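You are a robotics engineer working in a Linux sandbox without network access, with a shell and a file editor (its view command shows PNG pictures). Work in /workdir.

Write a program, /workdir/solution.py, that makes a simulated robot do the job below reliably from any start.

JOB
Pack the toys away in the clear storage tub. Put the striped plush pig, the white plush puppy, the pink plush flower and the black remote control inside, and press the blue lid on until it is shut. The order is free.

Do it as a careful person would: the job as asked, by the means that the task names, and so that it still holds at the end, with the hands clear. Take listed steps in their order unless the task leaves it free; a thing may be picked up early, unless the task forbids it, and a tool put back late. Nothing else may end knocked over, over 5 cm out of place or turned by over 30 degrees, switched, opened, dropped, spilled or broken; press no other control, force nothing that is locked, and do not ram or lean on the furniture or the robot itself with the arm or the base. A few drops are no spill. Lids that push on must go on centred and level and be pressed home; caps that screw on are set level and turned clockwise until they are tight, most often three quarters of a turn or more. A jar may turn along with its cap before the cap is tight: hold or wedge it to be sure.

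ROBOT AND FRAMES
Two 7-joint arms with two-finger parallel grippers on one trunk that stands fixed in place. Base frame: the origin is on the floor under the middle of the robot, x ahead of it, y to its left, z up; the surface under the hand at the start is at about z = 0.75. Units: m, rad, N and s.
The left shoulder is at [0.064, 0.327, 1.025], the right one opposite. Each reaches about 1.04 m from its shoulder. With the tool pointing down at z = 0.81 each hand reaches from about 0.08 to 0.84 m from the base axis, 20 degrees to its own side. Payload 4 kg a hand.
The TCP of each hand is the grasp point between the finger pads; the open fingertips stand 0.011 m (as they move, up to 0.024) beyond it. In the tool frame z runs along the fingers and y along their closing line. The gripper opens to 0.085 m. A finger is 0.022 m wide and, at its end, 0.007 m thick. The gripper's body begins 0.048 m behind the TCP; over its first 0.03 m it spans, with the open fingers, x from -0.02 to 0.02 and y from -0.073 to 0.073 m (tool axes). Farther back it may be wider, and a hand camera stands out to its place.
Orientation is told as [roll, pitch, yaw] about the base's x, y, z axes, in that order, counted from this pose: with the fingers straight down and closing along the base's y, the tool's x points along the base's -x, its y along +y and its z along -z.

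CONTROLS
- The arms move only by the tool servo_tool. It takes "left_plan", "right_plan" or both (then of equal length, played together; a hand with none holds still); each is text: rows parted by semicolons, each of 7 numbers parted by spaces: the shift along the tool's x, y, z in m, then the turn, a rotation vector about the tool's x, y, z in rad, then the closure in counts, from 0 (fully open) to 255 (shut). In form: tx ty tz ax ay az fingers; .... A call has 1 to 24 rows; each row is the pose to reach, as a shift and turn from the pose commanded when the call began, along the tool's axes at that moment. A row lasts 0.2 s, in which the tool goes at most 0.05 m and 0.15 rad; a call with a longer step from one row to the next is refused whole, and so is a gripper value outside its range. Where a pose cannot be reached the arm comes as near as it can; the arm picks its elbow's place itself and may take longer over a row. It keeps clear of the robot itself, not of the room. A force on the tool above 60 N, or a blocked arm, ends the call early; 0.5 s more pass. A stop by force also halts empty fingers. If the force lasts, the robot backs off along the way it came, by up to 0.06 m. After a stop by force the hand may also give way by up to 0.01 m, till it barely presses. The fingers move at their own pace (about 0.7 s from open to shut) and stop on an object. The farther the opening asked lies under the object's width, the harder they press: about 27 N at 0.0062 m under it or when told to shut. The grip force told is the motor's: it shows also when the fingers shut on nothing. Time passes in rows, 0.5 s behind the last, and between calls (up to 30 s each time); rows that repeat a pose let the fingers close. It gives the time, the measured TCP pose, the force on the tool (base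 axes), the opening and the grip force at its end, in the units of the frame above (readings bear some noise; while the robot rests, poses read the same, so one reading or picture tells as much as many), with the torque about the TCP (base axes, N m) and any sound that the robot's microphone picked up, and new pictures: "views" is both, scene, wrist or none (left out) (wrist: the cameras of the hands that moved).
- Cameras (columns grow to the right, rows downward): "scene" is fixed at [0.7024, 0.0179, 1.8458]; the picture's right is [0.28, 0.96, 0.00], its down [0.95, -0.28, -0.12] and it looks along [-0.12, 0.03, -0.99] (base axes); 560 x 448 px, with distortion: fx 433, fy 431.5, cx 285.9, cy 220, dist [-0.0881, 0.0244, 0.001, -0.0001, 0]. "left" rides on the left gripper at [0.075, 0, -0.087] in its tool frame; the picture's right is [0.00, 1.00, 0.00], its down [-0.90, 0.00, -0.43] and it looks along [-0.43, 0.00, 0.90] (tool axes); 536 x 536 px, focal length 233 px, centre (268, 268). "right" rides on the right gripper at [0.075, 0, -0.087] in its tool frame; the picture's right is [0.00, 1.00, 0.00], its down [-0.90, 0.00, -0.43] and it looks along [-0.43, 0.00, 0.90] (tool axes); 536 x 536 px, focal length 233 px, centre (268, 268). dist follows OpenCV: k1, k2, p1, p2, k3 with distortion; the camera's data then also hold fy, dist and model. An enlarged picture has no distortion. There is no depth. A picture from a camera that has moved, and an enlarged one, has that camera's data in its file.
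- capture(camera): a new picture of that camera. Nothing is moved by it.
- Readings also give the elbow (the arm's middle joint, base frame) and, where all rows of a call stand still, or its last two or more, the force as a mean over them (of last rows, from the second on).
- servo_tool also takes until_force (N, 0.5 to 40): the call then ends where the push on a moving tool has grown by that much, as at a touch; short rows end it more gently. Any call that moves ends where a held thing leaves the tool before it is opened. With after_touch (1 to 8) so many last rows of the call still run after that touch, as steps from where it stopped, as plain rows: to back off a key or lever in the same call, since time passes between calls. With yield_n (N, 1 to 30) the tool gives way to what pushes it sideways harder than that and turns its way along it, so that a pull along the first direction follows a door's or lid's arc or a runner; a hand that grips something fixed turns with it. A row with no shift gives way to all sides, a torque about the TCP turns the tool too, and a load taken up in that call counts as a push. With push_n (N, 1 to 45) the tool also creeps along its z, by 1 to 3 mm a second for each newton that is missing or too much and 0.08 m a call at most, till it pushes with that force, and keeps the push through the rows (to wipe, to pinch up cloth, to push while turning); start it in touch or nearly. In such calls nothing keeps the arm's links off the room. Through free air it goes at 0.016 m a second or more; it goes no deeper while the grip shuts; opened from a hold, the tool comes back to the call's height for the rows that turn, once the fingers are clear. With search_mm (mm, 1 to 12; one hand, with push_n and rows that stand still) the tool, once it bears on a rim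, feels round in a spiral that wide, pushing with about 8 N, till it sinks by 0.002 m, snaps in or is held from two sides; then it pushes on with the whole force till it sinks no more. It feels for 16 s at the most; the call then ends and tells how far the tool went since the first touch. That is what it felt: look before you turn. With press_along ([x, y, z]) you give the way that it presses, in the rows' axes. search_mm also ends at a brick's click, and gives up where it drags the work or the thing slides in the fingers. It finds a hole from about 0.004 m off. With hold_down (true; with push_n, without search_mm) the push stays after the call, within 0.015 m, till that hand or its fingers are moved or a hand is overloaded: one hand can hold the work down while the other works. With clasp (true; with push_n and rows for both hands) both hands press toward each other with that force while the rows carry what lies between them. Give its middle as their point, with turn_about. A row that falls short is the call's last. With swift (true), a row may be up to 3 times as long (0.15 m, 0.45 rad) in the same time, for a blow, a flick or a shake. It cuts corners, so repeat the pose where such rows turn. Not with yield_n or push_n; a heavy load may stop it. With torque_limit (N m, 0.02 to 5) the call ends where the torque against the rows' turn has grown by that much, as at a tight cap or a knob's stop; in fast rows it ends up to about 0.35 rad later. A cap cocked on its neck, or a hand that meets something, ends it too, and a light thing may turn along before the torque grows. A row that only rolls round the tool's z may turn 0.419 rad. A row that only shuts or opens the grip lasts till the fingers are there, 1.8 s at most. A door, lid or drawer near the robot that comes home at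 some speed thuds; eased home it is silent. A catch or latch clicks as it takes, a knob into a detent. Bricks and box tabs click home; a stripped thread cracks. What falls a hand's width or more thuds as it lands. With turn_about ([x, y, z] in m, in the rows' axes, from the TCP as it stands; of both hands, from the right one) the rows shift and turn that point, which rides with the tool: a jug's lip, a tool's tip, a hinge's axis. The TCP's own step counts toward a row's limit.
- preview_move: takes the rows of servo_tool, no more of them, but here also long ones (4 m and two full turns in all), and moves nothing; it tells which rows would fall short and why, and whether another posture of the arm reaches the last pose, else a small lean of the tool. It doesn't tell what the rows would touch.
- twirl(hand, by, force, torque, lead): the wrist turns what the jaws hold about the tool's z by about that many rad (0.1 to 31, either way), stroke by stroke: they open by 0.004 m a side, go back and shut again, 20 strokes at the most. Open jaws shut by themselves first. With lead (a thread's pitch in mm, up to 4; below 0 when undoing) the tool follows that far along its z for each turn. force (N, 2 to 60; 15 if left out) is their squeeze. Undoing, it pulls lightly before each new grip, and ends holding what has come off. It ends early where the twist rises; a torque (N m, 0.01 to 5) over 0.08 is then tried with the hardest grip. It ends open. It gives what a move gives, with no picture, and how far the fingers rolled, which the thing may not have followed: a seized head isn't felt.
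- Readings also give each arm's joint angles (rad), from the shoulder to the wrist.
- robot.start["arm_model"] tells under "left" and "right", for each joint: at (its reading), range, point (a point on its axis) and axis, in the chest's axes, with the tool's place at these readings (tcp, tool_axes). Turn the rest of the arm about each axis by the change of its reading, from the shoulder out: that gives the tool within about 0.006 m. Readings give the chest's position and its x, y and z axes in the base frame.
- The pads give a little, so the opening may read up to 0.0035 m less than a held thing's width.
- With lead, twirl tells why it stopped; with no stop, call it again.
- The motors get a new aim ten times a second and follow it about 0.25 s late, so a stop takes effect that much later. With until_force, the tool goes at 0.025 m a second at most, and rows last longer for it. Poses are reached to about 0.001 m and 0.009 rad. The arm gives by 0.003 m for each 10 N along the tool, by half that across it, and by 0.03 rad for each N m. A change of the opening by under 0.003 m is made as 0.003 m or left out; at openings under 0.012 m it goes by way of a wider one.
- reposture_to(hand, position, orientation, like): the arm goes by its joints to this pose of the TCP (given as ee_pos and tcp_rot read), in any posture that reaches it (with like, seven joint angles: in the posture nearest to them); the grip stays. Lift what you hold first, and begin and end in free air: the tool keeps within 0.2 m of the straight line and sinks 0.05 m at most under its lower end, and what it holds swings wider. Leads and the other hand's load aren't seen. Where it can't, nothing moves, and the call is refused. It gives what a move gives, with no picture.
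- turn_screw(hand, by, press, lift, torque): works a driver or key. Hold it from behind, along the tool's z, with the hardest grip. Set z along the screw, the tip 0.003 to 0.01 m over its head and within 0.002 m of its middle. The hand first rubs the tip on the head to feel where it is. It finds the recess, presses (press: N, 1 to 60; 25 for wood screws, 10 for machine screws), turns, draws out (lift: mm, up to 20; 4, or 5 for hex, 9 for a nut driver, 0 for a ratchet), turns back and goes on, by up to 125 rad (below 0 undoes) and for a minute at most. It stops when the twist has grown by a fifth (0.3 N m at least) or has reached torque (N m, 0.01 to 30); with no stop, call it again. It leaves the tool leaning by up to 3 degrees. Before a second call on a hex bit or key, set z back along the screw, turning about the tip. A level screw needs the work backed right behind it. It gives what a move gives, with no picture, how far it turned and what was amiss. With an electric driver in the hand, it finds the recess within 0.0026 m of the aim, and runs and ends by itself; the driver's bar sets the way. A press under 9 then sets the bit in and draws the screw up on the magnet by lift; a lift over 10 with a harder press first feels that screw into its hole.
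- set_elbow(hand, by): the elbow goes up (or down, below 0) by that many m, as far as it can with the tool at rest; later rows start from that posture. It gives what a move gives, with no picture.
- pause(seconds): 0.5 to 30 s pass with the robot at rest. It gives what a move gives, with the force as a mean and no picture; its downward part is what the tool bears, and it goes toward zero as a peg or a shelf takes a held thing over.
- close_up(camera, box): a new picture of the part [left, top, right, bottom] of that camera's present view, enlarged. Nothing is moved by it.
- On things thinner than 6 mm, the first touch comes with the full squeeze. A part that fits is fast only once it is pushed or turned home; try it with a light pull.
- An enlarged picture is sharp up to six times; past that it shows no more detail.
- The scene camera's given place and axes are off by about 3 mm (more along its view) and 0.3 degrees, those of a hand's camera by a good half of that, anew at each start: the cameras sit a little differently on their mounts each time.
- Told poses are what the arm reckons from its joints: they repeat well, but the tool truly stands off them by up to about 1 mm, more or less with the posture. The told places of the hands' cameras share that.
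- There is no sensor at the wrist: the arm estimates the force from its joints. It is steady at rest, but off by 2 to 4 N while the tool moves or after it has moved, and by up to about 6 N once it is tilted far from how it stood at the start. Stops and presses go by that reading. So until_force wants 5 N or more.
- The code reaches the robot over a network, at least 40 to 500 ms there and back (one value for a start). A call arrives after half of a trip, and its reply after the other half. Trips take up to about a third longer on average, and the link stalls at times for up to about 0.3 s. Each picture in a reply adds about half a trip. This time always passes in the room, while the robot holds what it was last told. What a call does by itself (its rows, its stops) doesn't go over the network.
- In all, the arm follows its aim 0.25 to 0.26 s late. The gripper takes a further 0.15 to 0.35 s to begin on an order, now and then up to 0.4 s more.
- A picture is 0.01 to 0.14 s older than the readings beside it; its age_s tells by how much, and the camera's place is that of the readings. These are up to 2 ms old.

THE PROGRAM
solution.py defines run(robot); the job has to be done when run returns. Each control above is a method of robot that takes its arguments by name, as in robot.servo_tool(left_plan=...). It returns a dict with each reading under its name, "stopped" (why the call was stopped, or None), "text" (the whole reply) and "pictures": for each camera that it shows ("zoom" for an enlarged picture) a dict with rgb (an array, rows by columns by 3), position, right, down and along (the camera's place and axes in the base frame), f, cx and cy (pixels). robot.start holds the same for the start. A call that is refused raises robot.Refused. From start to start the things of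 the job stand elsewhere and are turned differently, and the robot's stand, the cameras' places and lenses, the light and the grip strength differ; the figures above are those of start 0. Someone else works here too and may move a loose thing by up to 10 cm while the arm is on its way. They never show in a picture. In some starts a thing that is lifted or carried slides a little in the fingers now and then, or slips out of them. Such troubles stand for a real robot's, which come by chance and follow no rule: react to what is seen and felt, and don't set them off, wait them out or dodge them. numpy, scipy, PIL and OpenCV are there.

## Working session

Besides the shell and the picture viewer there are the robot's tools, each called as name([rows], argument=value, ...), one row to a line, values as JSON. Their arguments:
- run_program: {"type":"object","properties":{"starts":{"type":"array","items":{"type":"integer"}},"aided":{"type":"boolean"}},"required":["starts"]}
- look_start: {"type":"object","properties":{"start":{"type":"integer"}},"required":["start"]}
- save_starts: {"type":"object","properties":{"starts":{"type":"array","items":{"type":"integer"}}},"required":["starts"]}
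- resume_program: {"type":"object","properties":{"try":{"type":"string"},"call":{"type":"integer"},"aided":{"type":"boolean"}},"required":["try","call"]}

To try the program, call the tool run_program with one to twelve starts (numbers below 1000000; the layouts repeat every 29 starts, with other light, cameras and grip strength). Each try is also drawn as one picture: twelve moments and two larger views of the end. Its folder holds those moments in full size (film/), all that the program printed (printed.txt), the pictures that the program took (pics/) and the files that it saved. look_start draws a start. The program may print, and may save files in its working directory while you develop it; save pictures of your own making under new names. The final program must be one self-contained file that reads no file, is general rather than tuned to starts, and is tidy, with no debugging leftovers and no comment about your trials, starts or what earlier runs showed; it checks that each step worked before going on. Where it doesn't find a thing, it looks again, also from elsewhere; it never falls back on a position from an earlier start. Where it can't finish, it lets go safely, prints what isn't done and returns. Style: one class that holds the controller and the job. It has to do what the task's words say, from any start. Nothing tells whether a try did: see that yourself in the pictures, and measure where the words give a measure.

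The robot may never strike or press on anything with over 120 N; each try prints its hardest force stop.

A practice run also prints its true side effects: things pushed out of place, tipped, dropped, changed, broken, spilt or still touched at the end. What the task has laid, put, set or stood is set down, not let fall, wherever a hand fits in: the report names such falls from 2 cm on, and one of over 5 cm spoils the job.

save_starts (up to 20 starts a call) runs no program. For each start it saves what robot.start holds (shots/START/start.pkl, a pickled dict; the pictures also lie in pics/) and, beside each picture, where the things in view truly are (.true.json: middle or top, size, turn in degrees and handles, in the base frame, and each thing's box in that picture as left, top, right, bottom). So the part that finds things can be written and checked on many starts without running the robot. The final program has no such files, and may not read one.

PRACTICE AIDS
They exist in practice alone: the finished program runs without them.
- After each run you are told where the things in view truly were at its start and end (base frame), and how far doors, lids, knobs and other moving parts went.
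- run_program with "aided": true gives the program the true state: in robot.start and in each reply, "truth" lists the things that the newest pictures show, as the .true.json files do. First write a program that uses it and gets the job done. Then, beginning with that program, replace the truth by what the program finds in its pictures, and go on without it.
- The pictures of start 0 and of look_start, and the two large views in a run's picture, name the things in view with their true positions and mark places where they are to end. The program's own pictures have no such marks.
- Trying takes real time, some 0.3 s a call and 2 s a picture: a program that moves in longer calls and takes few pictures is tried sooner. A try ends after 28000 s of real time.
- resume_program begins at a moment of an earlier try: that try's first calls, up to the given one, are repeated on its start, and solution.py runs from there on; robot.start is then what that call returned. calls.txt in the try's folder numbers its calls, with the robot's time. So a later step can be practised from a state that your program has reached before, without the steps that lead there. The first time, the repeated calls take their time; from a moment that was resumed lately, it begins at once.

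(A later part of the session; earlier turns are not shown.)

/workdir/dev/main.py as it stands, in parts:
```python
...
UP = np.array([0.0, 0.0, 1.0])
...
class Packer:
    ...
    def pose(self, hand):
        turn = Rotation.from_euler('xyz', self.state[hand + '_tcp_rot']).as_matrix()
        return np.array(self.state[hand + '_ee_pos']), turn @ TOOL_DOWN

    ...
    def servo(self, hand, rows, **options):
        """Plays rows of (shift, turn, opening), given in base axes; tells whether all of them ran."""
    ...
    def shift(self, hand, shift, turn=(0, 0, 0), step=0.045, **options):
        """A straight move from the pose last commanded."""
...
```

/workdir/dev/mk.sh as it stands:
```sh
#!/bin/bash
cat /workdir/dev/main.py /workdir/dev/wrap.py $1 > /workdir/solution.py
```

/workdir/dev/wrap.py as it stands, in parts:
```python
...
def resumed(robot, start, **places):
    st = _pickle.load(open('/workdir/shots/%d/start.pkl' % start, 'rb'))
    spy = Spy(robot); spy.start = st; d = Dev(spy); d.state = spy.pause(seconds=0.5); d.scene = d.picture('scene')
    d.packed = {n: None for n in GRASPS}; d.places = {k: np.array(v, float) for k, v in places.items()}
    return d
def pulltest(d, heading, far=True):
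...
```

resume_program(try="runs/027_start0", call=119, aided=true)

```text
start 0: the program ran to its end; ended at 286 s after 13 calls; force stops 0; side effects: none; picture: runs/030_start0/film.png
truly, at the start (base frame, m): remote control middle [0.563, 0.327, 0.761], turned -70.0 degrees; storage tub top [0.82, 0.31, 0.753], turned -90.0 degrees; striped plush pig middle [0.5, -0.104, 0.776]; storage tub middle [0.82, 0.31, 0.802], turned -90.0 degrees; plush puppy middle [0.84, 0.081, 0.768]; plush flower middle [0.692, -0.049, 0.768]; drive stick middle [0.582, 0.287, 0.787], turned to -0.0 degrees (shut 0.0, open 25.0); light button middle [0.533, 0.354, 0.764], slid to -0.0 (shut 0.0, open 0.003); artificial plant middle [0.683, 0.084, 0.781], turned -129.0 degrees
truly, at the end (base frame, m): remote control middle [0.818, 0.263, 0.764], turned -3.0 degrees; storage tub top [0.82, 0.31, 0.753], turned -90.0 degrees; striped plush pig middle [0.793, 0.256, 0.802]; storage tub middle [0.82, 0.31, 0.802], turned -90.0 degrees; plush puppy middle [0.838, 0.315, 0.799]; plush flower middle [0.814, 0.332, 0.77]; tub lid middle [0.819, 0.313, 0.854], turned -88.0 degrees; artificial plant middle [0.683, 0.084, 0.781], turned -129.0 degrees; front wheels middle [0.95, 0.496, 0.781], turned to 6.0 degrees (shut 0.0, open 360.0); cover screw middle [0.95, 0.517, 0.79], turned -90.0 degrees; battery cover middle [0.95, 0.544, 0.794], turned -90.0 degrees; radio car middle [0.95, 0.548, 0.773], turned -90.0 degrees; rear wheels middle [0.95, 0.599, 0.788], turned to 0.0 degrees (shut 0.0, open 360.0); clear pencil case lid middle [1.044, -0.015, 0.776], turned to -0.0 degrees (shut 0.0, open 115.0); clear pencil case middle [1.046, -0.015, 0.76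], turned -91.0 degrees; screwdriver middle [1.048, -0.037, 0.76], turned -90.0 degrees
truly, parts that move: drive stick turns from 0 (shut) to 25 (open) degrees: -0 at the start, -0 to -0 on the way, -0 at the end; light button slides from 0 (shut) to 3 (open) mm: -0 at the start, -0 to -0 on the way, -0 at the end; front wheels turns from 0 (shut) to 360 (open) degrees: 6 at the start, 6 to 6 on the way, 6 at the end; rear wheels turns from 0 (shut) to 360 (open) degrees: 0 at the start, 0 to 0 on the way, 0 at the end; clear pencil case lid turns from 0 (shut) to 115 (open) degrees: -0 at the start, -0 to -0 on the way, -0 at the end
[1] pause {'seconds': 0.5}
[2] capture {'camera': 'scene'}
[3] 264s servo l [0.81, 0.3072, 0.9134] w 0.0 F [-1.3, 0.5, -1.0]  
FORCE ()
[4] capture {'camera': 'scene'}
[5] 275s repos r [0.6394, 0.2561, 0.9539] w 0.0 F [4.3, -1.6, -0.5] [0.7, 1.3, -0.7, 1.4, -0.5, -1.4, 2.4] 
[6] 276s servo r [0.663, 0.2643, 0.8539] w 0.0279 F [4.6, -2.0, -0.4]  
[7] 278s servo r [0.6868, 0.271, 0.854] w 0.0279 F [4.4, -1.9, -1.7]  
[8] 280s servo r [0.6871, 0.2709, 0.854] w 0.0108 F [5.6, -1.4, -1.0]  
[9] 282s servo r [0.687, 0.2711, 0.8695] w 0.0108 F [5.6, -0.2, -4.3]  
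    ~ lid [0.819, 0.312, 0.854] -> [0.82, 0.311, 0.861] yaw -88.0 tilt 5 top None
[10] capture {'camera': 'right'}
PULL w 0.0108 lid [0.82, 0.311, 0.861] 5 tub [0.816, 0.309, 0.809] 5 LATCHED
[11] 284s servo r [0.6866, 0.2714, 0.8542] w 0.0108 F [4.1, -1.4, 0.8]  
    ~ remote [0.81, 0.262, 0.772] -> [0.818, 0.263, 0.765] yaw -3.0 tilt 0 top None
    ~ pig [0.788, 0.256, 0.811] -> [0.793, 0.256, 0.803] yaw None tilt None top 0.831
    ~ tub [0.816, 0.309, 0.809] -> [0.82, 0.31, 0.803] yaw -90.0 tilt 0 top None
    ~ puppy [0.836, 0.315, 0.805] -> [0.839, 0.316, 0.8] yaw None tilt None top 0.822
    ~ flower [0.81, 0.334, 0.778] -> [0.814, 0.333, 0.771] yaw None tilt None top 0.789
    ~ lid [0.82, 0.311, 0.861] -> [0.82, 0.313, 0.855] yaw -88.0 tilt 0 top None
[12] 285s servo r [0.6868, 0.2713, 0.8546] w 0.0279 F [5.2, -1.9, -0.1]  
[13] 286s servo r [0.6633, 0.2638, 0.8548] w 0.0279 F [3.3, -2.0, -1.8]
```

```bash
cd /workdir; grep -E "PULL|FORCE|heard| l \[" runs/030_start0/printed.txt | cut -c1-150
```

```text
[3] 264s servo l [0.81, 0.3072, 0.9134] w 0.0 F [-1.3, 0.5, -1.0]  
FORCE ()
PULL w 0.0108 lid [0.82, 0.311, 0.861] 5 tub [0.816, 0.309, 0.809] 5 LATCHED
```

```bash
cd /workdir; cat > dev/r1.py <<'E'
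def run(robot):
    d=resumed(robot,0,tub=[0.8178,0.3068,0.0062],plant=[0.676,0.083,2.443]); d.opening['left']=0
    ax=d.pose('left')[1]
    for f,st in ((12,.002),(20,.002),(28,.002),(36,.002),(40,.005)):
        d.shift('left',0.005*UP); print('FORCE',f)
        d.shift('left',-0.0479*UP,step=st,until_force=f); print(d.state['text'].split('\n')[-3:] if f==12 else '')
    for k in range(2):
        print('FORCE hard')
        d.servo('left', [(np.zeros(3), np.zeros(3), 0)] * 12, push_n=32, press_along=list(-ax[2]))
        d.shift('left',0.005*UP); d.shift('left',-0.02*UP,step=0.002,until_force=6)
    d.shift('left',0.04*UP)
    pulltest(d,0.3)
E
dev/mk.sh dev/r1.py
```

```text
(no output)
```

resume_program(try="runs/027_start0", call=119, aided=true)

```text
start 0: the program ran to its end; ended at 316 s after 29 calls; force stops 0; side effects: none; picture: runs/031_start0/film.png
truly, at the start (base frame, m): remote control middle [0.563, 0.327, 0.761], turned -70.0 degrees; storage tub top [0.82, 0.31, 0.753], turned -90.0 degrees; striped plush pig middle [0.5, -0.104, 0.776]; storage tub middle [0.82, 0.31, 0.802], turned -90.0 degrees; plush puppy middle [0.84, 0.081, 0.768]; plush flower middle [0.692, -0.049, 0.768]; drive stick middle [0.582, 0.287, 0.787], turned to -0.0 degrees (shut 0.0, open 25.0); light button middle [0.533, 0.354, 0.764], slid to -0.0 (shut 0.0, open 0.003); artificial plant middle [0.683, 0.084, 0.781], turned -129.0 degrees
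truly, at the end (base frame, m): remote control middle [0.849, 0.262, 0.764], turned -3.0 degrees; storage tub top [0.851, 0.309, 0.753], turned -90.0 degrees; striped plush pig middle [0.822, 0.256, 0.802]; storage tub middle [0.851, 0.309, 0.802], turned -90.0 degrees; plush puppy middle [0.861, 0.315, 0.799]; plush flower middle [0.836, 0.333, 0.77]; tub lid middle [0.851, 0.311, 0.854], turned -88.0 degrees; artificial plant middle [0.683, 0.084, 0.781], turned -129.0 degrees; front wheels middle [0.95, 0.496, 0.781], turned to 6.0 degrees (shut 0.0, open 360.0); cover screw middle [0.95, 0.517, 0.79], turned -90.0 degrees; battery cover middle [0.95, 0.544, 0.794], turned -90.0 degrees; radio car middle [0.95, 0.548, 0.773], turned -90.0 degrees; rear wheels middle [0.95, 0.599, 0.788], turned to 0.0 degrees (shut 0.0, open 360.0); clear pencil case lid middle [1.044, -0.015, 0.776], turned to -0.0 degrees (shut 0.0, open 115.0); clear pencil case middle [1.046, -0.015, 0.76], turned -91.0 degrees; screwdriver middle [1.048, -0.037, 0.76], turned -90.0 degrees
truly, parts that move: drive stick turns from 0 (shut) to 25 (open) degrees: -0 at the start, -0 to -0 on the way, -0 at the end; light button slides from 0 (shut) to 3 (open) mm: -0 at the start, -0 to -0 on the way, -0 at the end; front wheels turns from 0 (shut) to 360 (open) degrees: 6 at the start, 6 to 6 on the way, 6 at the end; rear wheels turns from 0 (shut) to 360 (open) degrees: 0 at the start, 0 to 0 on the way, 0 at the end; clear pencil case lid turns from 0 (shut) to 115 (open) degrees: -0 at the start, -0 to -0 on the way, -0 at the end
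 the tool changed by as much as was asked; the commanded pose now lies on the row's line, as far "]
    ~ lid [0.829, 0.312, 0.854] -> [0.835, 0.312, 0.854] yaw -88.0 tilt 0 top None

FORCE hard
[13] 288s servo l [0.8273, 0.3065, 0.8828] w 0.0 F [-8.4, 1.4, 31.4]  
    ~ lid [0.835, 0.312, 0.854] -> [0.841, 0.311, 0.854] yaw -88.0 tilt 0 top None
[14] 288s servo l [0.8275, 0.3065, 0.8829] w 0.0 F [-6.3, 1.4, 26.3]  
[15] 290s servo l [0.8277, 0.3063, 0.8832] w 0.0 F [-2.6, 0.3, 2.1]  ["stopped in row 4 (left hand): the force on the tool changed by as much as was asked; the commanded pose now lies on the row's line, as far a"]
FORCE hard
[16] 293s servo l [0.8352, 0.3064, 0.8831] w 0.0 F [-8.1, 0.3, 31.6]  
    ~ lid [0.841, 0.311, 0.854] -> [0.85, 0.311, 0.854] yaw -88.0 tilt 0 top None
[17] 294s servo l [0.8353, 0.3064, 0.8831] w 0.0 F [-5.4, 0.1, 26.7]  
[18] 295s servo l [0.8357, 0.3063, 0.8833] w 0.0 F [-3.1, 0.3, 4.1]  ["stopped in row 5 (left hand): the force on the tool changed by as much as was asked; the commanded pose now lies on the row's line, as far a"]
[19] 296s servo l [0.8359, 0.307, 0.9196] w 0.0 F [1.1, 0.6, -1.9]  
[20] capture {'camera': 'scene'}
[21] 306s repos r [0.6712, 0.2552, 0.9537] w 0.0 F [4.3, -2.3, -0.4] [0.7, 1.3, -0.7, 1.3, -0.5, -1.3, 2.4] 
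[22] 307s servo r [0.6948, 0.2636, 0.8555] w 0.0279 F [3.1, -2.6, 1.0]  
[23] 309s servo r [0.719, 0.2698, 0.8522] w 0.0279 F [3.6, -0.4, -1.1]  
[24] 310s servo r [0.7192, 0.2696, 0.8532] w 0.0108 F [4.0, 0.3, 1.5]  
[25] 312s servo r [0.7198, 0.2689, 0.8665] w 0.0108 F [5.1, 1.0, -3.2]  
    ~ lid [0.85, 0.311, 0.854] -> [0.851, 0.31, 0.86] yaw -88.0 tilt 4 top None
[26] capture {'camera': 'right'}
PULL w 0.0108 lid [0.852, 0.31, 0.86] 4 tub [0.849, 0.308, 0.808] 4 LATCHED
[27] 313s servo r [0.7191, 0.2694, 0.8532] w 0.0108 F [3.9, -0.3, 0.8]  
    ~ remote [0.844, 0.261, 0.77] -> [0.849, 0.262, 0.765] yaw -3.0 tilt 0 top None
    ~ pig [0.819, 0.257, 0.81] -> [0.822, 0.257, 0.802] yaw None tilt None top 0.83
    ~ tub [0.849, 0.308, 0.808] -> [0.851, 0.309, 0.802] yaw -90.0 tilt 0 top None
    ~ puppy [0.859, 0.315, 0.804] -> [0.861, 0.315, 0.799] yaw None tilt None top 0.822
    ~ flower [0.833, 0.335, 0.777] -> [0.836, 0.333, 0.77] yaw None tilt None top 0.788
    ~ lid [0.851, 0.31, 0.86] -> [0.851, 0.311, 0.854] yaw -88.0 tilt 0 top None
[28] 315s servo r [0.719, 0.2691, 0.8522] w 0.0279 F [4.9, 0.3, -0.2]  
[29] 316s servo r [0.6953, 0.2619, 0.8526] w 0.0279 F [5.8, -1.8, 0.3]
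```

```bash
cd /workdir; grep -E "PULL|FORCE|heard| l \[|~ lid" runs/031_start0/printed.txt | cut -c1-190
```

```text
[3] 264s servo l [0.8101, 0.307, 0.8885] w 0.0 F [-0.1, -0.7, -0.2]  
FORCE 12
[4] 266s servo l [0.8103, 0.3072, 0.8831] w 0.0 F [-0.5, 0.3, 1.6]  ["stopped in row 9 (left hand): the force on the tool changed by as much as was asked; the commanded pose now lies on the 
[5] 267s servo l [0.8102, 0.307, 0.8876] w 0.0 F [-0.3, -0.1, -0.2]  
FORCE 20
[6] 270s servo l [0.8107, 0.3068, 0.8832] w 0.0 F [-1.3, -0.5, 2.5]  ["stopped in row 13 (left hand): the force on the tool changed by as much as was asked; the commanded pose now lies on th
[7] 271s servo l [0.81, 0.307, 0.8871] w 0.0 F [-0.9, 0.4, -0.6]  
FORCE 28
[8] 275s servo l [0.8116, 0.307, 0.8831] w 0.0 F [-0.8, 0.0, 3.2]  ["stopped in row 17 (left hand): the force on the tool changed by as much as was asked; the commanded pose now lies on the 
    ~ lid [0.819, 0.312, 0.854] -> [0.824, 0.312, 0.854] yaw -88.0 tilt 0 top None
[9] 276s servo l [0.8099, 0.3068, 0.8871] w 0.0 F [-0.5, 0.0, -0.3]  
FORCE 36
[10] 281s servo l [0.8157, 0.3067, 0.8833] w 0.0 F [-2.4, -0.4, 1.2]  ["stopped in row 21 (left hand): the force on the tool changed by as much as was asked; the commanded pose now lies on t
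    ~ lid [0.824, 0.312, 0.854] -> [0.829, 0.312, 0.854] yaw -88.0 tilt 0 top None
[11] 282s servo l [0.8157, 0.3068, 0.8863] w 0.0 F [-0.8, -0.5, -0.6]  
FORCE 40
[12] 284s servo l [0.8216, 0.3067, 0.8832] w 0.0 F [-1.6, 0.0, 3.0]  ["stopped in row 10 (left hand): the force on the tool changed by as much as was asked; the commanded pose now lies on th
    ~ lid [0.829, 0.312, 0.854] -> [0.835, 0.312, 0.854] yaw -88.0 tilt 0 top None
FORCE hard
[13] 288s servo l [0.8273, 0.3065, 0.8828] w 0.0 F [-8.4, 1.4, 31.4]  
    ~ lid [0.835, 0.312, 0.854] -> [0.841, 0.311, 0.854] yaw -88.0 tilt 0 top None
[14] 288s servo l [0.8275, 0.3065, 0.8829] w 0.0 F [-6.3, 1.4, 26.3]  
[15] 290s servo l [0.8277, 0.3063, 0.8832] w 0.0 F [-2.6, 0.3, 2.1]  ["stopped in row 4 (left hand): the force on the tool changed by as much as was asked; the commanded pose now lies on the
FORCE hard
[16] 293s servo l [0.8352, 0.3064, 0.8831] w 0.0 F [-8.1, 0.3, 31.6]  
    ~ lid [0.841, 0.311, 0.854] -> [0.85, 0.311, 0.854] yaw -88.0 tilt 0 top None
[17] 294s servo l [0.8353, 0.3064, 0.8831] w 0.0 F [-5.4, 0.1, 26.7]  
[18] 295s servo l [0.8357, 0.3063, 0.8833] w 0.0 F [-3.1, 0.3, 4.1]  ["stopped in row 5 (left hand): the force on the tool changed by as much as was asked; the commanded pose now lies on the
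[19] 296s servo l [0.8359, 0.307, 0.9196] w 0.0 F [1.1, 0.6, -1.9]  
    ~ lid [0.85, 0.311, 0.854] -> [0.851, 0.31, 0.86] yaw -88.0 tilt 4 top None
PULL w 0.0108 lid [0.852, 0.31, 0.86] 4 tub [0.849, 0.308, 0.808] 4 LATCHED
    ~ lid [0.851, 0.31, 0.86] -> [0.851, 0.311, 0.854] yaw -88.0 tilt 0 top None
```

```bash
cd /workdir; cat > dev/r1.py <<'E'
def run(robot):
    d=resumed(robot,0,tub=[0.8178,0.3068,0.0062],plant=[0.676,0.083,2.443]); d.opening['left']=0
    print(robot.start['text'][-900:])
    ax=d.pose('left')[1]
    d.shift('left',0.04*UP)
    pulltest(d,0.3)
    for f in (38,45):
        print('FORCE hard',f)
        d.shift('left',-0.047*UP,step=0.002,until_force=6)
        d.servo('left', [(np.zeros(3), np.zeros(3), 0)] * 8, push_n=f, press_along=list(-ax[2]))
        d.shift('left',0.045*UP); d.shift('left',0.01*UP)
    pulltest(d,0.3,False)
E
dev/mk.sh dev/r1.py
```

```text
(no output)
```

resume_program(try="runs/027_start0", call=120, aided=true)

```text
start 0: the program ran to its end; ended at 317 s after 30 calls; force stops 0; side effects: none; picture: runs/032_start0/film.png
truly, at the start (base frame, m): remote control middle [0.563, 0.327, 0.761], turned -70.0 degrees; storage tub top [0.82, 0.31, 0.753], turned -90.0 degrees; striped plush pig middle [0.5, -0.104, 0.776]; storage tub middle [0.82, 0.31, 0.802], turned -90.0 degrees; plush puppy middle [0.84, 0.081, 0.768]; plush flower middle [0.692, -0.049, 0.768]; drive stick middle [0.582, 0.287, 0.787], turned to -0.0 degrees (shut 0.0, open 25.0); light button middle [0.533, 0.354, 0.764], slid to -0.0 (shut 0.0, open 0.003); artificial plant middle [0.683, 0.084, 0.781], turned -129.0 degrees
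truly, at the end (base frame, m): remote control middle [0.831, 0.261, 0.764], turned -3.0 degrees; striped plush pig middle [0.805, 0.251, 0.802]; storage tub middle [0.832, 0.309, 0.802], turned -91.0 degrees; plush puppy middle [0.845, 0.312, 0.799]; plush flower middle [0.818, 0.326, 0.77]; tub lid middle [0.832, 0.311, 0.854], turned -88.0 degrees; artificial plant middle [0.683, 0.084, 0.781], turned -129.0 degrees; front wheels middle [0.95, 0.496, 0.781], turned to 6.0 degrees (shut 0.0, open 360.0); cover screw middle [0.95, 0.517, 0.79], turned -90.0 degrees; battery cover middle [0.95, 0.544, 0.794], turned -90.0 degrees; radio car middle [0.95, 0.548, 0.773], turned -90.0 degrees; rear wheels middle [0.95, 0.599, 0.788], turned to 0.0 degrees (shut 0.0, open 360.0); clear pencil case lid middle [1.044, -0.015, 0.776], turned to -0.0 degrees (shut 0.0, open 115.0); clear pencil case middle [1.046, -0.015, 0.76], turned -91.0 degrees; screwdriver middle [1.048, -0.037, 0.76], turned -90.0 degrees
truly, parts that move: drive stick turns from 0 (shut) to 25 (open) degrees: -0 at the start, -0 to -0 on the way, -0 at the end; light button slides from 0 (shut) to 3 (open) mm: -0 at the start, -0 to -0 on the way, -0 at the end; front wheels turns from 0 (shut) to 360 (open) degrees: 6 at the start, 6 to 6 on the way, 6 at the end; rear wheels turns from 0 (shut) to 360 (open) degrees: 0 at the start, 0 to 0 on the way, 0 at the end; clear pencil case lid turns from 0 (shut) to 115 (open) degrees: -0 at the start, -0 to -0 on the way, -0 at the end
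ured one']
    ~ remote [0.826, 0.262, 0.764] -> [0.831, 0.262, 0.764] yaw -3.0 tilt 0 top None
    ~ pig [0.8, 0.255, 0.802] -> [0.805, 0.255, 0.802] yaw None tilt None top 0.83
    ~ tub [0.828, 0.309, 0.802] -> [0.833, 0.309, 0.802] yaw -90.0 tilt 0 top None
    ~ puppy [0.84, 0.315, 0.8] -> [0.847, 0.314, 0.799] yaw None tilt None top 0.822
    ~ flower [0.815, 0.333, 0.771] -> [0.821, 0.332, 0.77] yaw None tilt None top 0.788
    ~ lid [0.827, 0.311, 0.854] -> [0.832, 0.311, 0.854] yaw -88.0 tilt 0 top None
[20] 305s servo l [0.8198, 0.3075, 0.9269] w 0.0 F [-0.6, -0.2, -0.9]  ['stops so far: 2']
[21] 306s servo l [0.8204, 0.3072, 0.9367] w 0.0 F [-0.3, 0.3, -0.7]  ['stops so far: 2']
[22] capture {'camera': 'scene'}
[23] 307s servo r [0.676, 0.2626, 0.8537] w 0.0279 F [3.7, -1.6, -0.4]  ['stops so far: 2']
[24] 309s servo r [0.701, 0.2696, 0.8552] w 0.0279 F [3.8, -0.4, 0.0]  ['stops so far: 2']
[25] 311s servo r [0.7001, 0.2696, 0.8544] w 0.0108 F [5.4, 0.6, -1.2]  ['stops so far: 2']
[26] 313s servo r [0.7003, 0.2695, 0.8701] w 0.0108 F [4.5, -1.8, -4.4]  ['stops so far: 2']
    ~ remote [0.831, 0.262, 0.764] -> [0.824, 0.261, 0.772] yaw -4.0 tilt 5 top None
    ~ pig [0.805, 0.255, 0.802] -> [0.801, 0.253, 0.812] yaw None tilt None top 0.841
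    ~ tub [0.833, 0.309, 0.802] -> [0.829, 0.308, 0.809] yaw -91.0 tilt 5 top None
    ~ puppy [0.847, 0.314, 0.799] -> [0.843, 0.312, 0.805] yaw None tilt None top 0.834
    ~ flower [0.821, 0.332, 0.77] -> [0.813, 0.328, 0.779] yaw None tilt None top 0.8
    ~ lid [0.832, 0.311, 0.854] -> [0.833, 0.31, 0.862] yaw -89.0 tilt 5 top None
[27] capture {'camera': 'right'}
PULL w 0.0108 lid [0.833, 0.31, 0.862] 5 tub [0.829, 0.308, 0.809] 5 LATCHED
[28] 315s servo r [0.7, 0.27, 0.8542] w 0.0108 F [4.2, 0.0, 0.0]  ['stops so far: 2']
    ~ remote [0.824, 0.261, 0.772] -> [0.831, 0.262, 0.765] yaw -4.0 tilt 0 top None
    ~ pig [0.801, 0.253, 0.812] -> [0.805, 0.252, 0.803] yaw None tilt None top 0.831
    ~ tub [0.829, 0.308, 0.809] -> [0.833, 0.309, 0.803] yaw -91.0 tilt 0 top None
    ~ puppy [0.843, 0.312, 0.805] -> [0.846, 0.312, 0.8] yaw None tilt None top 0.825
    ~ flower [0.813, 0.328, 0.779] -> [0.818, 0.327, 0.771] yaw None tilt None top 0.789
    ~ lid [0.833, 0.31, 0.862] -> [0.832, 0.311, 0.855] yaw -88.0 tilt 0 top None
[29] 316s servo r [0.7001, 0.27, 0.8546] w 0.0279 F [3.8, -1.1, -0.2]  ['stops so far: 2']
[30] 317s servo r [0.6766, 0.2621, 0.8543] w 0.0279 F [5.5, -1.2, 1.7]  ['stops so far: 2']
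```

```bash
cd /workdir; grep -E "PULL|FORCE|heard| l \[|~ lid|stop" runs/032_start0/printed.txt | cut -c1-290
```

```text
[3] 267s servo l [0.8109, 0.3071, 0.8906] w 0.0 F [0.1, -0.2, -1.1]  
    ~ lid [0.823, 0.312, 0.854] -> [0.822, 0.311, 0.861] yaw -89.0 tilt 5 top None
PULL w 0.0108 lid [0.822, 0.311, 0.861] 5 tub [0.819, 0.308, 0.809] 5 LATCHED
    ~ lid [0.822, 0.311, 0.861] -> [0.823, 0.311, 0.855] yaw -88.0 tilt 0 top None
FORCE hard 38
[14] 291s servo l [0.8108, 0.3071, 0.883] w 0.0 F [-1.1, 0.7, 0.3]  ["stopped in row 9 (left hand): the force on the tool changed by as much as was asked; the commanded pose now lies on the row's line, as far a"]
[15] 294s servo l [0.8153, 0.3076, 0.883] w 0.0 F [-1.8, 0.0, 1.6]  ['stops so far: 1', 'stopped in row 8 (left hand): the arm was blocked; the commanded pose is now the measured one']
    ~ lid [0.823, 0.311, 0.855] -> [0.827, 0.311, 0.854] yaw -88.0 tilt 0 top None
[16] 295s servo l [0.8152, 0.3079, 0.9267] w 0.0 F [0.0, -0.2, -1.3]  ['stops so far: 1']
[17] 296s servo l [0.8151, 0.3077, 0.9358] w 0.0 F [-1.2, -0.4, -1.5]  ['stops so far: 1']
FORCE hard 45
[18] 301s servo l [0.8154, 0.3072, 0.8897] w 0.0 F [0.0, 1.0, -1.0]  ['stops so far: 1']
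[19] 304s servo l [0.8199, 0.3073, 0.8832] w 0.0 F [-1.3, 0.9, 2.4]  ['stops so far: 2', 'stopped in row 8 (left hand): the arm was blocked; the commanded pose is now the measured one']
    ~ lid [0.827, 0.311, 0.854] -> [0.832, 0.311, 0.854] yaw -88.0 tilt 0 top None
[20] 305s servo l [0.8198, 0.3075, 0.9269] w 0.0 F [-0.6, -0.2, -0.9]  ['stops so far: 2']
[21] 306s servo l [0.8204, 0.3072, 0.9367] w 0.0 F [-0.3, 0.3, -0.7]  ['stops so far: 2']
[23] 307s servo r [0.676, 0.2626, 0.8537] w 0.0279 F [3.7, -1.6, -0.4]  ['stops so far: 2']
[24] 309s servo r [0.701, 0.2696, 0.8552] w 0.0279 F [3.8, -0.4, 0.0]  ['stops so far: 2']
[25] 311s servo r [0.7001, 0.2696, 0.8544] w 0.0108 F [5.4, 0.6, -1.2]  ['stops so far: 2']
[26] 313s servo r [0.7003, 0.2695, 0.8701] w 0.0108 F [4.5, -1.8, -4.4]  ['stops so far: 2']
    ~ lid [0.832, 0.311, 0.854] -> [0.833, 0.31, 0.862] yaw -89.0 tilt 5 top None
PULL w 0.0108 lid [0.833, 0.31, 0.862] 5 tub [0.829, 0.308, 0.809] 5 LATCHED
[28] 315s servo r [0.7, 0.27, 0.8542] w 0.0108 F [4.2, 0.0, 0.0]  ['stops so far: 2']
    ~ lid [0.833, 0.31, 0.862] -> [0.832, 0.311, 0.855] yaw -88.0 tilt 0 top None
[29] 316s servo r [0.7001, 0.27, 0.8546] w 0.0279 F [3.8, -1.1, -0.2]  ['stops so far: 2']
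[30] 317s servo r [0.6766, 0.2621, 0.8543] w 0.0279 F [5.5, -1.2, 1.7]  ['stops so far: 2']
```

```bash
cd /workdir; ls; ls dev; wc -l dev/*.py; cat dev/mk.sh; cat dev/main.py | sed -n 1,330p
```

```text
dev
pics
runs
shots
solution.py
start0
v
base.py
common.py
e1.py
e10.py
e11.py
e12.py
e2.py
e3.py
e4.py
e5.py
e6.py
e7.py
e8.py
e9.py
m.py
main.py
mk.sh
mkr.sh
mont.py
r1.py
t0.py
t1.py
t2.py
t3.py
t4.py
t5.py
t6.py
t7.py
t8.py
vis.py
wrap.py
  119 dev/base.py
   37 dev/common.py
   18 dev/e1.py
   23 dev/e10.py
   27 dev/e11.py
   31 dev/e12.py
   27 dev/e2.py
   33 dev/e3.py
   20 dev/e4.py
    8 dev/e5.py
   22 dev/e6.py
   29 dev/e7.py
   13 dev/e8.py
   15 dev/e9.py
   57 dev/m.py
  782 dev/main.py
    7 dev/mont.py
   12 dev/r1.py
   11 dev/t0.py
   18 dev/t1.py
   24 dev/t2.py
    5 dev/t3.py
   19 dev/t4.py
   10 dev/t5.py
   21 dev/t6.py
   18 dev/t7.py
   11 dev/t8.py
   87 dev/vis.py
   85 dev/wrap.py
 1589 total
#!/bin/bash
cat /workdir/dev/main.py /workdir/dev/wrap.py $1 > /workdir/solution.py
"""Packs the remote, flower, pig and puppy into the clear tub and presses the blue lid shut.

The left hand lays each toy into its own place in the tub.  The lid is too wide and flat to be
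pinched from above, so the right hand slides it part way over the table's edge, takes it by its
faces, lays it on the rim and slides it home.  The left hand then presses it down.

A thing's place is (x, y, yaw) in the base frame; a hand's pose is a point and a rotation matrix.
"""
from itertools import product

import cv2
import numpy as np
from numpy.linalg import norm
from scipy import fft, ndimage, optimize
from scipy.spatial.transform import Rotation

UP = np.array([0.0, 0.0, 1.0])
TOOL_DOWN = np.diag([-1.0, 1.0, -1.0])
TABLE = 0.75
RIM = TABLE + 0.104
LID_THICKNESS = 0.011
LID_SEATED = RIM + 0.006
WORK_AREA = ((0.12, -0.62), (1.06, 0.76))
WRIST_LENGTH = 0.31
ARM_LENGTH = 0.725
PARKED = {'left': ((0.2, 0.7, 1.1), 1.2), 'right': ((0.2, -0.65, 1.1), -1.2)}
LEVEL_POSTURE = (-1.02, 1.52, 0.05, 1.22, 2.29, -1.87, 1.31)

# Rounded squares: half width and exponent.
OUTLINES = {'tub': (0.111, 3.2), 'lid': (0.1152, 3.3)}
# What a hand must keep clear of: half length, half width, corner radius and height.
BULK = {
    'tub': (0.112, 0.112, 0.07, 0.104), 'plant': (0.06, 0.045, 0.04, 0.08),
    'puppy': (0.07, 0.05, 0.04, 0.04), 'flower': (0.055, 0.055, 0.055, 0.035),
    'pig': (0.055, 0.03, 0.025, 0.05), 'remote': (0.06, 0.018, 0.01, 0.04),
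}

# How things look from above: the height of their outline, their symmetry, the mix of log
# colours that sets them off from wood, and their patches as (colour, x, y, half length,
# half width, exponent, turn).
WOOD, WHITE, PINK = (112, 86, 45), (180, 180, 175), (170, 143, 151)
YELLOW, SOOT = (160, 153, 105), (45, 40, 25)
LOOKS = {
    'puppy': (TABLE + 0.022, 1, (0, 0, 0.6), [
        (WHITE, 0.032, 0, 0.036, 0.048, 2, 0), (WHITE, -0.04, 0, 0.043, 0.029, 3, 0),
        (WHITE, 0.036, 0.062, 0.011, 0.02, 2, 0), (WHITE, -0.028, 0.038, 0.022, 0.011, 2, -0.6),
        (WHITE, 0.036, -0.062, 0.011, 0.02, 2, 0), (WHITE, -0.028, -0.038, 0.022, 0.011, 2, 0.6)]),
    'flower': (TABLE + 0.018, 5, (1.6, -3, 1.6), [(PINK, 0, 0, 0.036, 0.036, 2, 0)] + [
        (PINK, 0.035 * np.cos(a), 0.035 * np.sin(a), 0.022, 0.022, 2, 0)
        for a in np.radians(range(36, 360, 72))]),
    'pig': (TABLE + 0.035, 1, (-0.7, 1.1, 0.9), [
        ((190, 100, 110), -0.052, 0, 0.01, 0.013, 2, 0), (YELLOW, -0.018, 0, 0.031, 0.028, 2.4, 0),
        ((70, 52, 44), 0.026, 0, 0.025, 0.027, 2.6, 0), (WHITE, 0.001, 0, 0.004, 0.03, 4, 0),
        (SOOT, -0.006, 0, 0.0035, 0.03, 4, 0), (SOOT, -0.02, 0, 0.0035, 0.028, 4, 0)]),
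    'remote': (TABLE + 0.018, 1, (1.7, 0, -0.3), [
        ((60, 60, 60), 0, 0, 0.06, 0.016, 8, 0), ((200, 75, 45), -0.036, -0.018, 0.007, 0.005, 2, 0),
        (YELLOW, 0.043, 0.002, 0.007, 0.007, 2, 0)]),
    'plant': (TABLE + 0.04, 1, (-1.8, 1.6, 0.5), [
        ((37, 80, 31), 0.014, 0, 0.027, 0.046, 2.4, 0), (WHITE, -0.032, 0, 0.025, 0.03, 4, 0)]),
    'lid': (TABLE + 0.007, 4, (-0.6, 0, 0.6), [((26, 62, 92), 0, 0, 0.1152, 0.1152, 3.3, 0)]),
    'tub': (RIM, 4, (-3, 0, 4), [((125, 108, 85), 0, 0, 0.111, 0.111, 3.2, 0)]),
}
CHROMA = np.array([[1, -1, 0], [0, -1, 1]], np.float32)
SURE = {'puppy': 0.2, 'flower': 0.2, 'pig': 0.15, 'remote': 0.15, 'plant': 0.1, 'lid': 0.35, 'tub': 0.42}

# How a toy is taken: the point along its own axis, a lead along the hand's heading, the number
# of headings that fit it, the opening and the hand's usual lean.
GRASPS = {
    'remote': (0.0, 0.0, 2, 0.065, 0.25), 'flower': (0.0, 0.012, 5, 0.085, 0.3),
    'pig': (0.0, 0.0, 2, 0.085, 0.25), 'puppy': (-0.028, 0.0, 2, 0.085, 0.4),
}
# Where it is laid: the hand's place along and across the tub, the height of what it lies on,
# the hand's sideways lean and the opening that frees it.
SLOTS = {
    'remote': (0.0, -0.037, 0.005, -0.2, 0.042), 'flower': (0.012, 0.02, 0.011, 0.15, 0.079),
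    'pig': (-0.028, -0.04, 0.031, -0.25, 0.061), 'puppy': (-0.02, 0.02, 0.041, 0.0, 0.061),
}
EMPTY_GRIP = 0.006
LID_HEADING = np.radians(72)
LID_OVERHANG = 0.052
LID_BITE = 0.026
LID_SHORT = 0.03


class Packer:
    def __init__(self, robot):
        self.robot = robot
        self.state = robot.start
        self.arms = {hand: self.read_arm(robot.start, hand) for hand in PARKED}
        self.opening = {hand: 0.085 for hand in PARKED}
        self.places = {}
        self.templates = {}
        self.packed = {}
        self.stick_side = 1
        self.edges = None
        self.shut = False

    # Geometry

    @staticmethod
    def toward(angle):
        return np.array([np.cos(angle), np.sin(angle), 0.0])

    @staticmethod
    def wrap(angle, period=2 * np.pi):
        return (angle + period / 2) % period - period / 2

    @staticmethod
    def point(place, z):
        return np.array([place[0], place[1], z])

    @staticmethod
    def downward(heading, lean=0.0, roll=0.0):
        """A hand that points down, its camera toward `heading`, its tips leaning that way."""
        return Rotation.from_euler('ZXY', [heading, roll, -lean]).as_matrix() @ np.diag([1.0, -1, -1])

    def level(self, heading):
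        """A hand that points level toward `heading`, one finger above the other."""
        return np.column_stack([self.toward(heading + np.pi / 2), UP, self.toward(heading)])

    @staticmethod
    def radius(half, power, angle):
        """From the middle of a rounded square to its outline."""
        return half / (abs(np.cos(angle)) ** power + abs(np.sin(angle)) ** power) ** (1 / power)

    @staticmethod
    def tip_length(opening):
        return 0.0238 - 0.0128 * (opening / 0.085) ** 2.5

    def tip_drop(self, axes, opening):
        """How far the lowest corner of the fingertips lies under the TCP."""
        return abs(axes[2]) @ [0.011, opening / 2 + 0.007, self.tip_length(opening)]

    def clearance(self, tcp, axes, opening, skip=()):
        """The least gap between a hand, taken as a set of balls, and the known things."""
        balls = np.array(
            [(0, side * y, z, r) for side in (-1, 1) for y, z, r in (
                (opening / 2 + 0.003, 0.005, 0.01), (opening / 2 + 0.012, -0.03, 0.012),
                (0.042 + opening / 6, -0.065, 0.018))]
            + [(0.075, 0, -0.095, 0.025), (0, 0, -0.09, 0.04), (0, 0, -0.15, 0.05),
               (0, 0, -0.22, 0.05), (0, 0, -0.3, 0.05)])
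        points = tcp + balls[:, :3] @ axes.T
        least = 1.0
        for name, (x, y, yaw) in self.places.items():
            if name in BULK and name not in skip:
                length, width, corner, height = BULK[name]
                local = (points[:, 0] - x + 1j * (points[:, 1] - y)) * np.exp(-1j * yaw)
                beyond = np.maximum([abs(local.real) - length + corner, abs(local.imag) - width + corner], 0)
                aside, above = norm(beyond, axis=0) - corner, points[:, 2] - TABLE - height
                gap = np.where((aside > 0) & (above > 0), np.hypot(aside, above), np.maximum(aside, above))
                least = min(least, (gap - balls[:, 3]).min())
        return least

    # Arm model

    @staticmethod
    def read_arm(start, hand):
        model, chest = start['arm_model'][hand], np.array(start['chest axes']).T
        origin = np.array(start['chest position'])
        spins = np.array(model['axis']) @ chest.T
        return {'at': np.array(model['at']), 'range': np.array(model['range']),
                'points': np.array(model['point']) @ chest.T + origin,
                'spins': spins / norm(spins, axis=1)[:, None],
                'tcp': chest @ model['tcp'] + origin,
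                'axes': Rotation.from_matrix(chest @ np.array(model['tool_axes']).T).as_matrix()}

    def forward(self, hand, joints):
        """The TCP's pose at these joint angles, and its Jacobian."""
        arm = self.arms[hand]
        turns = Rotation.from_rotvec(arm['spins'] * (joints - arm['at'])[:, None]).as_matrix()
        turn, shift, points, spins = np.eye(3), np.zeros(3), [], []
        for point, spin, step in zip(arm['points'], arm['spins'], turns):
            points.append(turn @ point + shift)
            spins.append(turn @ spin)
            turn = turn @ step
            shift = points[-1] - turn @ point
        tcp = turn @ arm['tcp'] + shift
        jacobian = np.vstack([np.cross(spins, tcp - points).T, WRIST_LENGTH * np.transpose(spins)])
        return tcp, turn @ arm['axes'], jacobian

    def bearing(self, hand, place):
        shoulder = self.arms[hand]['points'][1]
        return np.arctan2(place[1] - shoulder[1], place[0] - shoulder[0])

    def within_reach(self, hand, tcp, axes):
        return 0.27 < norm(tcp - WRIST_LENGTH * axes[:, 2] - self.arms[hand]['points'][1]) < ARM_LENGTH

    def posture(self, hand, tcp, axes, seed=None):
        """Joint angles with the elbow up that reach the pose, or None."""
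        arm = self.arms[hand]
        if seed is None:
            sense, bearing = arm['spins'][0][2], self.bearing(hand, tcp - WRIST_LENGTH * axes[:, 2])
            twist = self.wrap(np.arctan2(axes[1, 0], axes[0, 0]) - bearing)
            seed = (sense * bearing, 0.6, 0, 1.2, 0, 1.2, sense * twist)
        joints = np.array(seed, float)
        for _ in range(60):
            place, turn, jacobian = self.forward(hand, joints)
            miss = np.r_[tcp - place, WRIST_LENGTH * Rotation.from_matrix(axes @ turn.T).as_rotvec()]
            if norm(miss) < 3e-4:
                return joints
            step = jacobian.T @ np.linalg.solve(jacobian @ jacobian.T + 4e-4 * np.eye(6), miss)
            joints = np.clip(joints + step * min(1, 0.4 / abs(step).max()),
                             arm['range'][:, 0] + 0.1, arm['range'][:, 1] - 0.1)
        return None

    # Motion

    def pose(self, hand):
        turn = Rotation.from_euler('xyz', self.state[hand + '_tcp_rot']).as_matrix()
        return np.array(self.state[hand + '_ee_pos']), turn @ TOOL_DOWN

    def width(self, hand):
        return self.state[hand + '_gripper_width']

    def servo(self, hand, rows, **options):
        """Plays rows of (shift, turn, opening), given in base axes; tells whether all of them ran."""
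        axes = self.pose(hand)[1]
        plan = []
        for shift, turn, opening in rows:
            counts = np.interp(opening, [0, 0.018, 0.028, 0.0417, 0.0651, 0.0792, 0.085],
                               [255, 200, 170, 130, 60, 20, 0])
            plan.append(' '.join(f'{value:.5f}' for value in (*shift @ axes, *turn @ axes)) + f' {counts:.0f}')
        self.opening[hand] = rows[-1][2]
        self.state = self.robot.servo_tool(**{hand + '_plan': '; '.join(plan)}, **options)
        return not self.state['stopped']

    def shift(self, hand, shift, turn=(0, 0, 0), step=0.045, **options):
        """A straight move from the pose last commanded."""
        shift, turn = np.asarray(shift, float), np.asarray(turn, float)
        count = int(max(norm(shift) / step, norm(turn) / 0.14)) + 1
        for done in range(0, count, 24):
            parts = np.arange(1, min(count - done, 24) + 1) / count
            if not self.servo(hand, [(shift * k, turn * k, self.opening[hand]) for k in parts], **options):
                return False
        return True

    def move(self, hand, tcp, axes=None, **options):
        """A straight move to a pose; tells whether the hand got there."""
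        here, now = self.pose(hand)
        turn = Rotation.from_matrix((now if axes is None else axes) @ now.T).as_rotvec()
        return self.shift(hand, tcp - here, turn, **options) and norm(self.pose(hand)[0] - tcp) < 0.015

    def swing(self, hand, tcp, axes, seed=None):
        """A move by the joints through free air, into a posture with the elbow up."""
        joints = self.posture(hand, tcp, axes, seed)
        like = {} if joints is None else {'like': joints.tolist()}
        angles = Rotation.from_matrix(axes @ TOOL_DOWN.T).as_euler('xyz')
        try:
            self.state = self.robot.reposture_to(
                hand=hand, position=[float(v) for v in tcp], orientation=angles.tolist(), **like)
        except self.robot.Refused:
            return self.move(hand, tcp, axes)
        return norm(self.pose(hand)[0] - tcp) < 0.015

    def grip(self, hand, opening):
        self.servo(hand, [(np.zeros(3), np.zeros(3), opening)])

    def rise(self, hand, z=0.97):
        """Up into free air; a hand that leans down also draws back a little."""
        tcp, axes = self.pose(hand)
        if tcp[2] < z - 0.005:
            self.shift(hand, (z - tcp[2]) * (UP - 0.8 * self.point(axes[:, 2], 0) * abs(axes[2, 2])), step=0.035)

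    def park(self, hand):
        tcp, heading = PARKED[hand]
        if norm(self.pose(hand)[0] - tcp) > 0.02:
            self.rise(hand)
            self.swing(hand, np.array(tcp), self.downward(heading))

    # Vision

    def picture(self, camera):
        picture = self.robot.capture(camera=camera)['pictures'][camera]
        if camera != 'scene':
            rows, columns = np.indices(picture['rgb'].shape[:2])
            aside = abs(columns - picture['cx']) - 1000 * self.width(camera)
            below = rows - picture['cy']
            picture['gripper'] = (below > 140) | (aside > -10) & (below > 15 + 0.5 * np.maximum(aside - 35, 0))
        return picture

    def enlarged(self, point, half=0.17):
        """An enlarged part of the scene camera's view round a point."""
        scene = self.scene
        size = np.array(scene['rgb'].shape[1::-1])
        reach = half * scene['f'] / norm(point - scene['position'])
        middle = np.clip(self.project(scene, point), reach, size - reach)
        box = [int(v) for v in (*(middle - reach), *(middle + reach))]
        return self.robot.close_up(camera='scene', box=box)['pictures']['zoom']

    @staticmethod
    def project(picture, points):
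        rays = points - picture['position']
        depth = np.maximum(rays @ picture['along'], 1e-3)
        x, y = rays @ picture['right'] / depth, rays @ picture['down'] / depth
        if picture.get('dist') is not None:
            k1, k2, p1, p2, k3 = picture['dist']
            r = np.minimum(x * x + y * y, 1.5)
            gain = 1 + k1 * r + k2 * r * r + k3 * r ** 3
            x, y = (x * gain + 2 * p1 * x * y + p2 * (r + 2 * x * x),
                    y * gain + 2 * p2 * x * y + p1 * (r + 2 * y * y))
        return np.stack([picture['cx'] + picture['f'] * x,
                         picture['cy'] + picture.get('fy', picture['f']) * y], -1)

    def plan_view(self, picture, z, low, high, cell):
        """Log colours of the level plane at height z (rows along x), and where it is in sight."""
        x, y = np.meshgrid(np.arange(low[0], high[0], cell), np.arange(low[1], high[1], cell), indexing='ij')
        u, v = np.float32(self.project(picture, np.dstack([x, y, np.full_like(x, z)]))).transpose(2, 0, 1)
        blur = max(0.4, 0.4 * cell * picture['f'] / max(picture['position'][2] - z, 0.1))
        rgb = cv2.remap(cv2.GaussianBlur(picture['rgb'], (0, 0), blur), u, v, cv2.INTER_LINEAR,
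                        borderMode=cv2.BORDER_REPLICATE)
        free = ~picture.get('gripper', np.zeros(picture['rgb'].shape[:2], bool))
        sight = cv2.remap(np.uint8(free), u, v, cv2.INTER_NEAREST)
        return np.log(np.float32(rgb) + 12), cv2.erode(sight, np.ones((5, 5))) > 0

    @staticmethod
    def slopes(view, mix, cell):
        """Directions of the sharp edges in a mix of log colours, all of about unit strength."""
        sigma = 0.003 / cell
        mixed = cv2.GaussianBlur(view @ np.float32(mix), (0, 0), sigma)
        slope = np.dstack([cv2.Sobel(mixed, -1, *order, scale=sigma / 8) for order in ((0, 1), (1, 0))])
        soft = 2 * cv2.GaussianBlur(slope, (0, 0), 4 * sigma)
        return slope / np.sqrt((slope ** 2 + soft ** 2).sum(2, keepdims=True) + 0.08 ** 2)

    def template(self, name, yaw, cell):
        """A thing drawn on wood: the edges of its two halves, its cells, their hues, the cells round it."""
        if (name, yaw, cell) not in self.templates:
            _, _, mix, patches = LOOKS[name]
            middle = int((max(np.hypot(*patch[1:3]) + 1.2 * max(patch[3:5]) for patch in patches) + 0.02) / cell)
            drawing = np.full((2 * middle + 1, 2 * middle + 1, 4), (*WOOD, 0), np.uint8)
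            around = np.linspace(0, 2 * np.pi, 96, endpoint=False)
```

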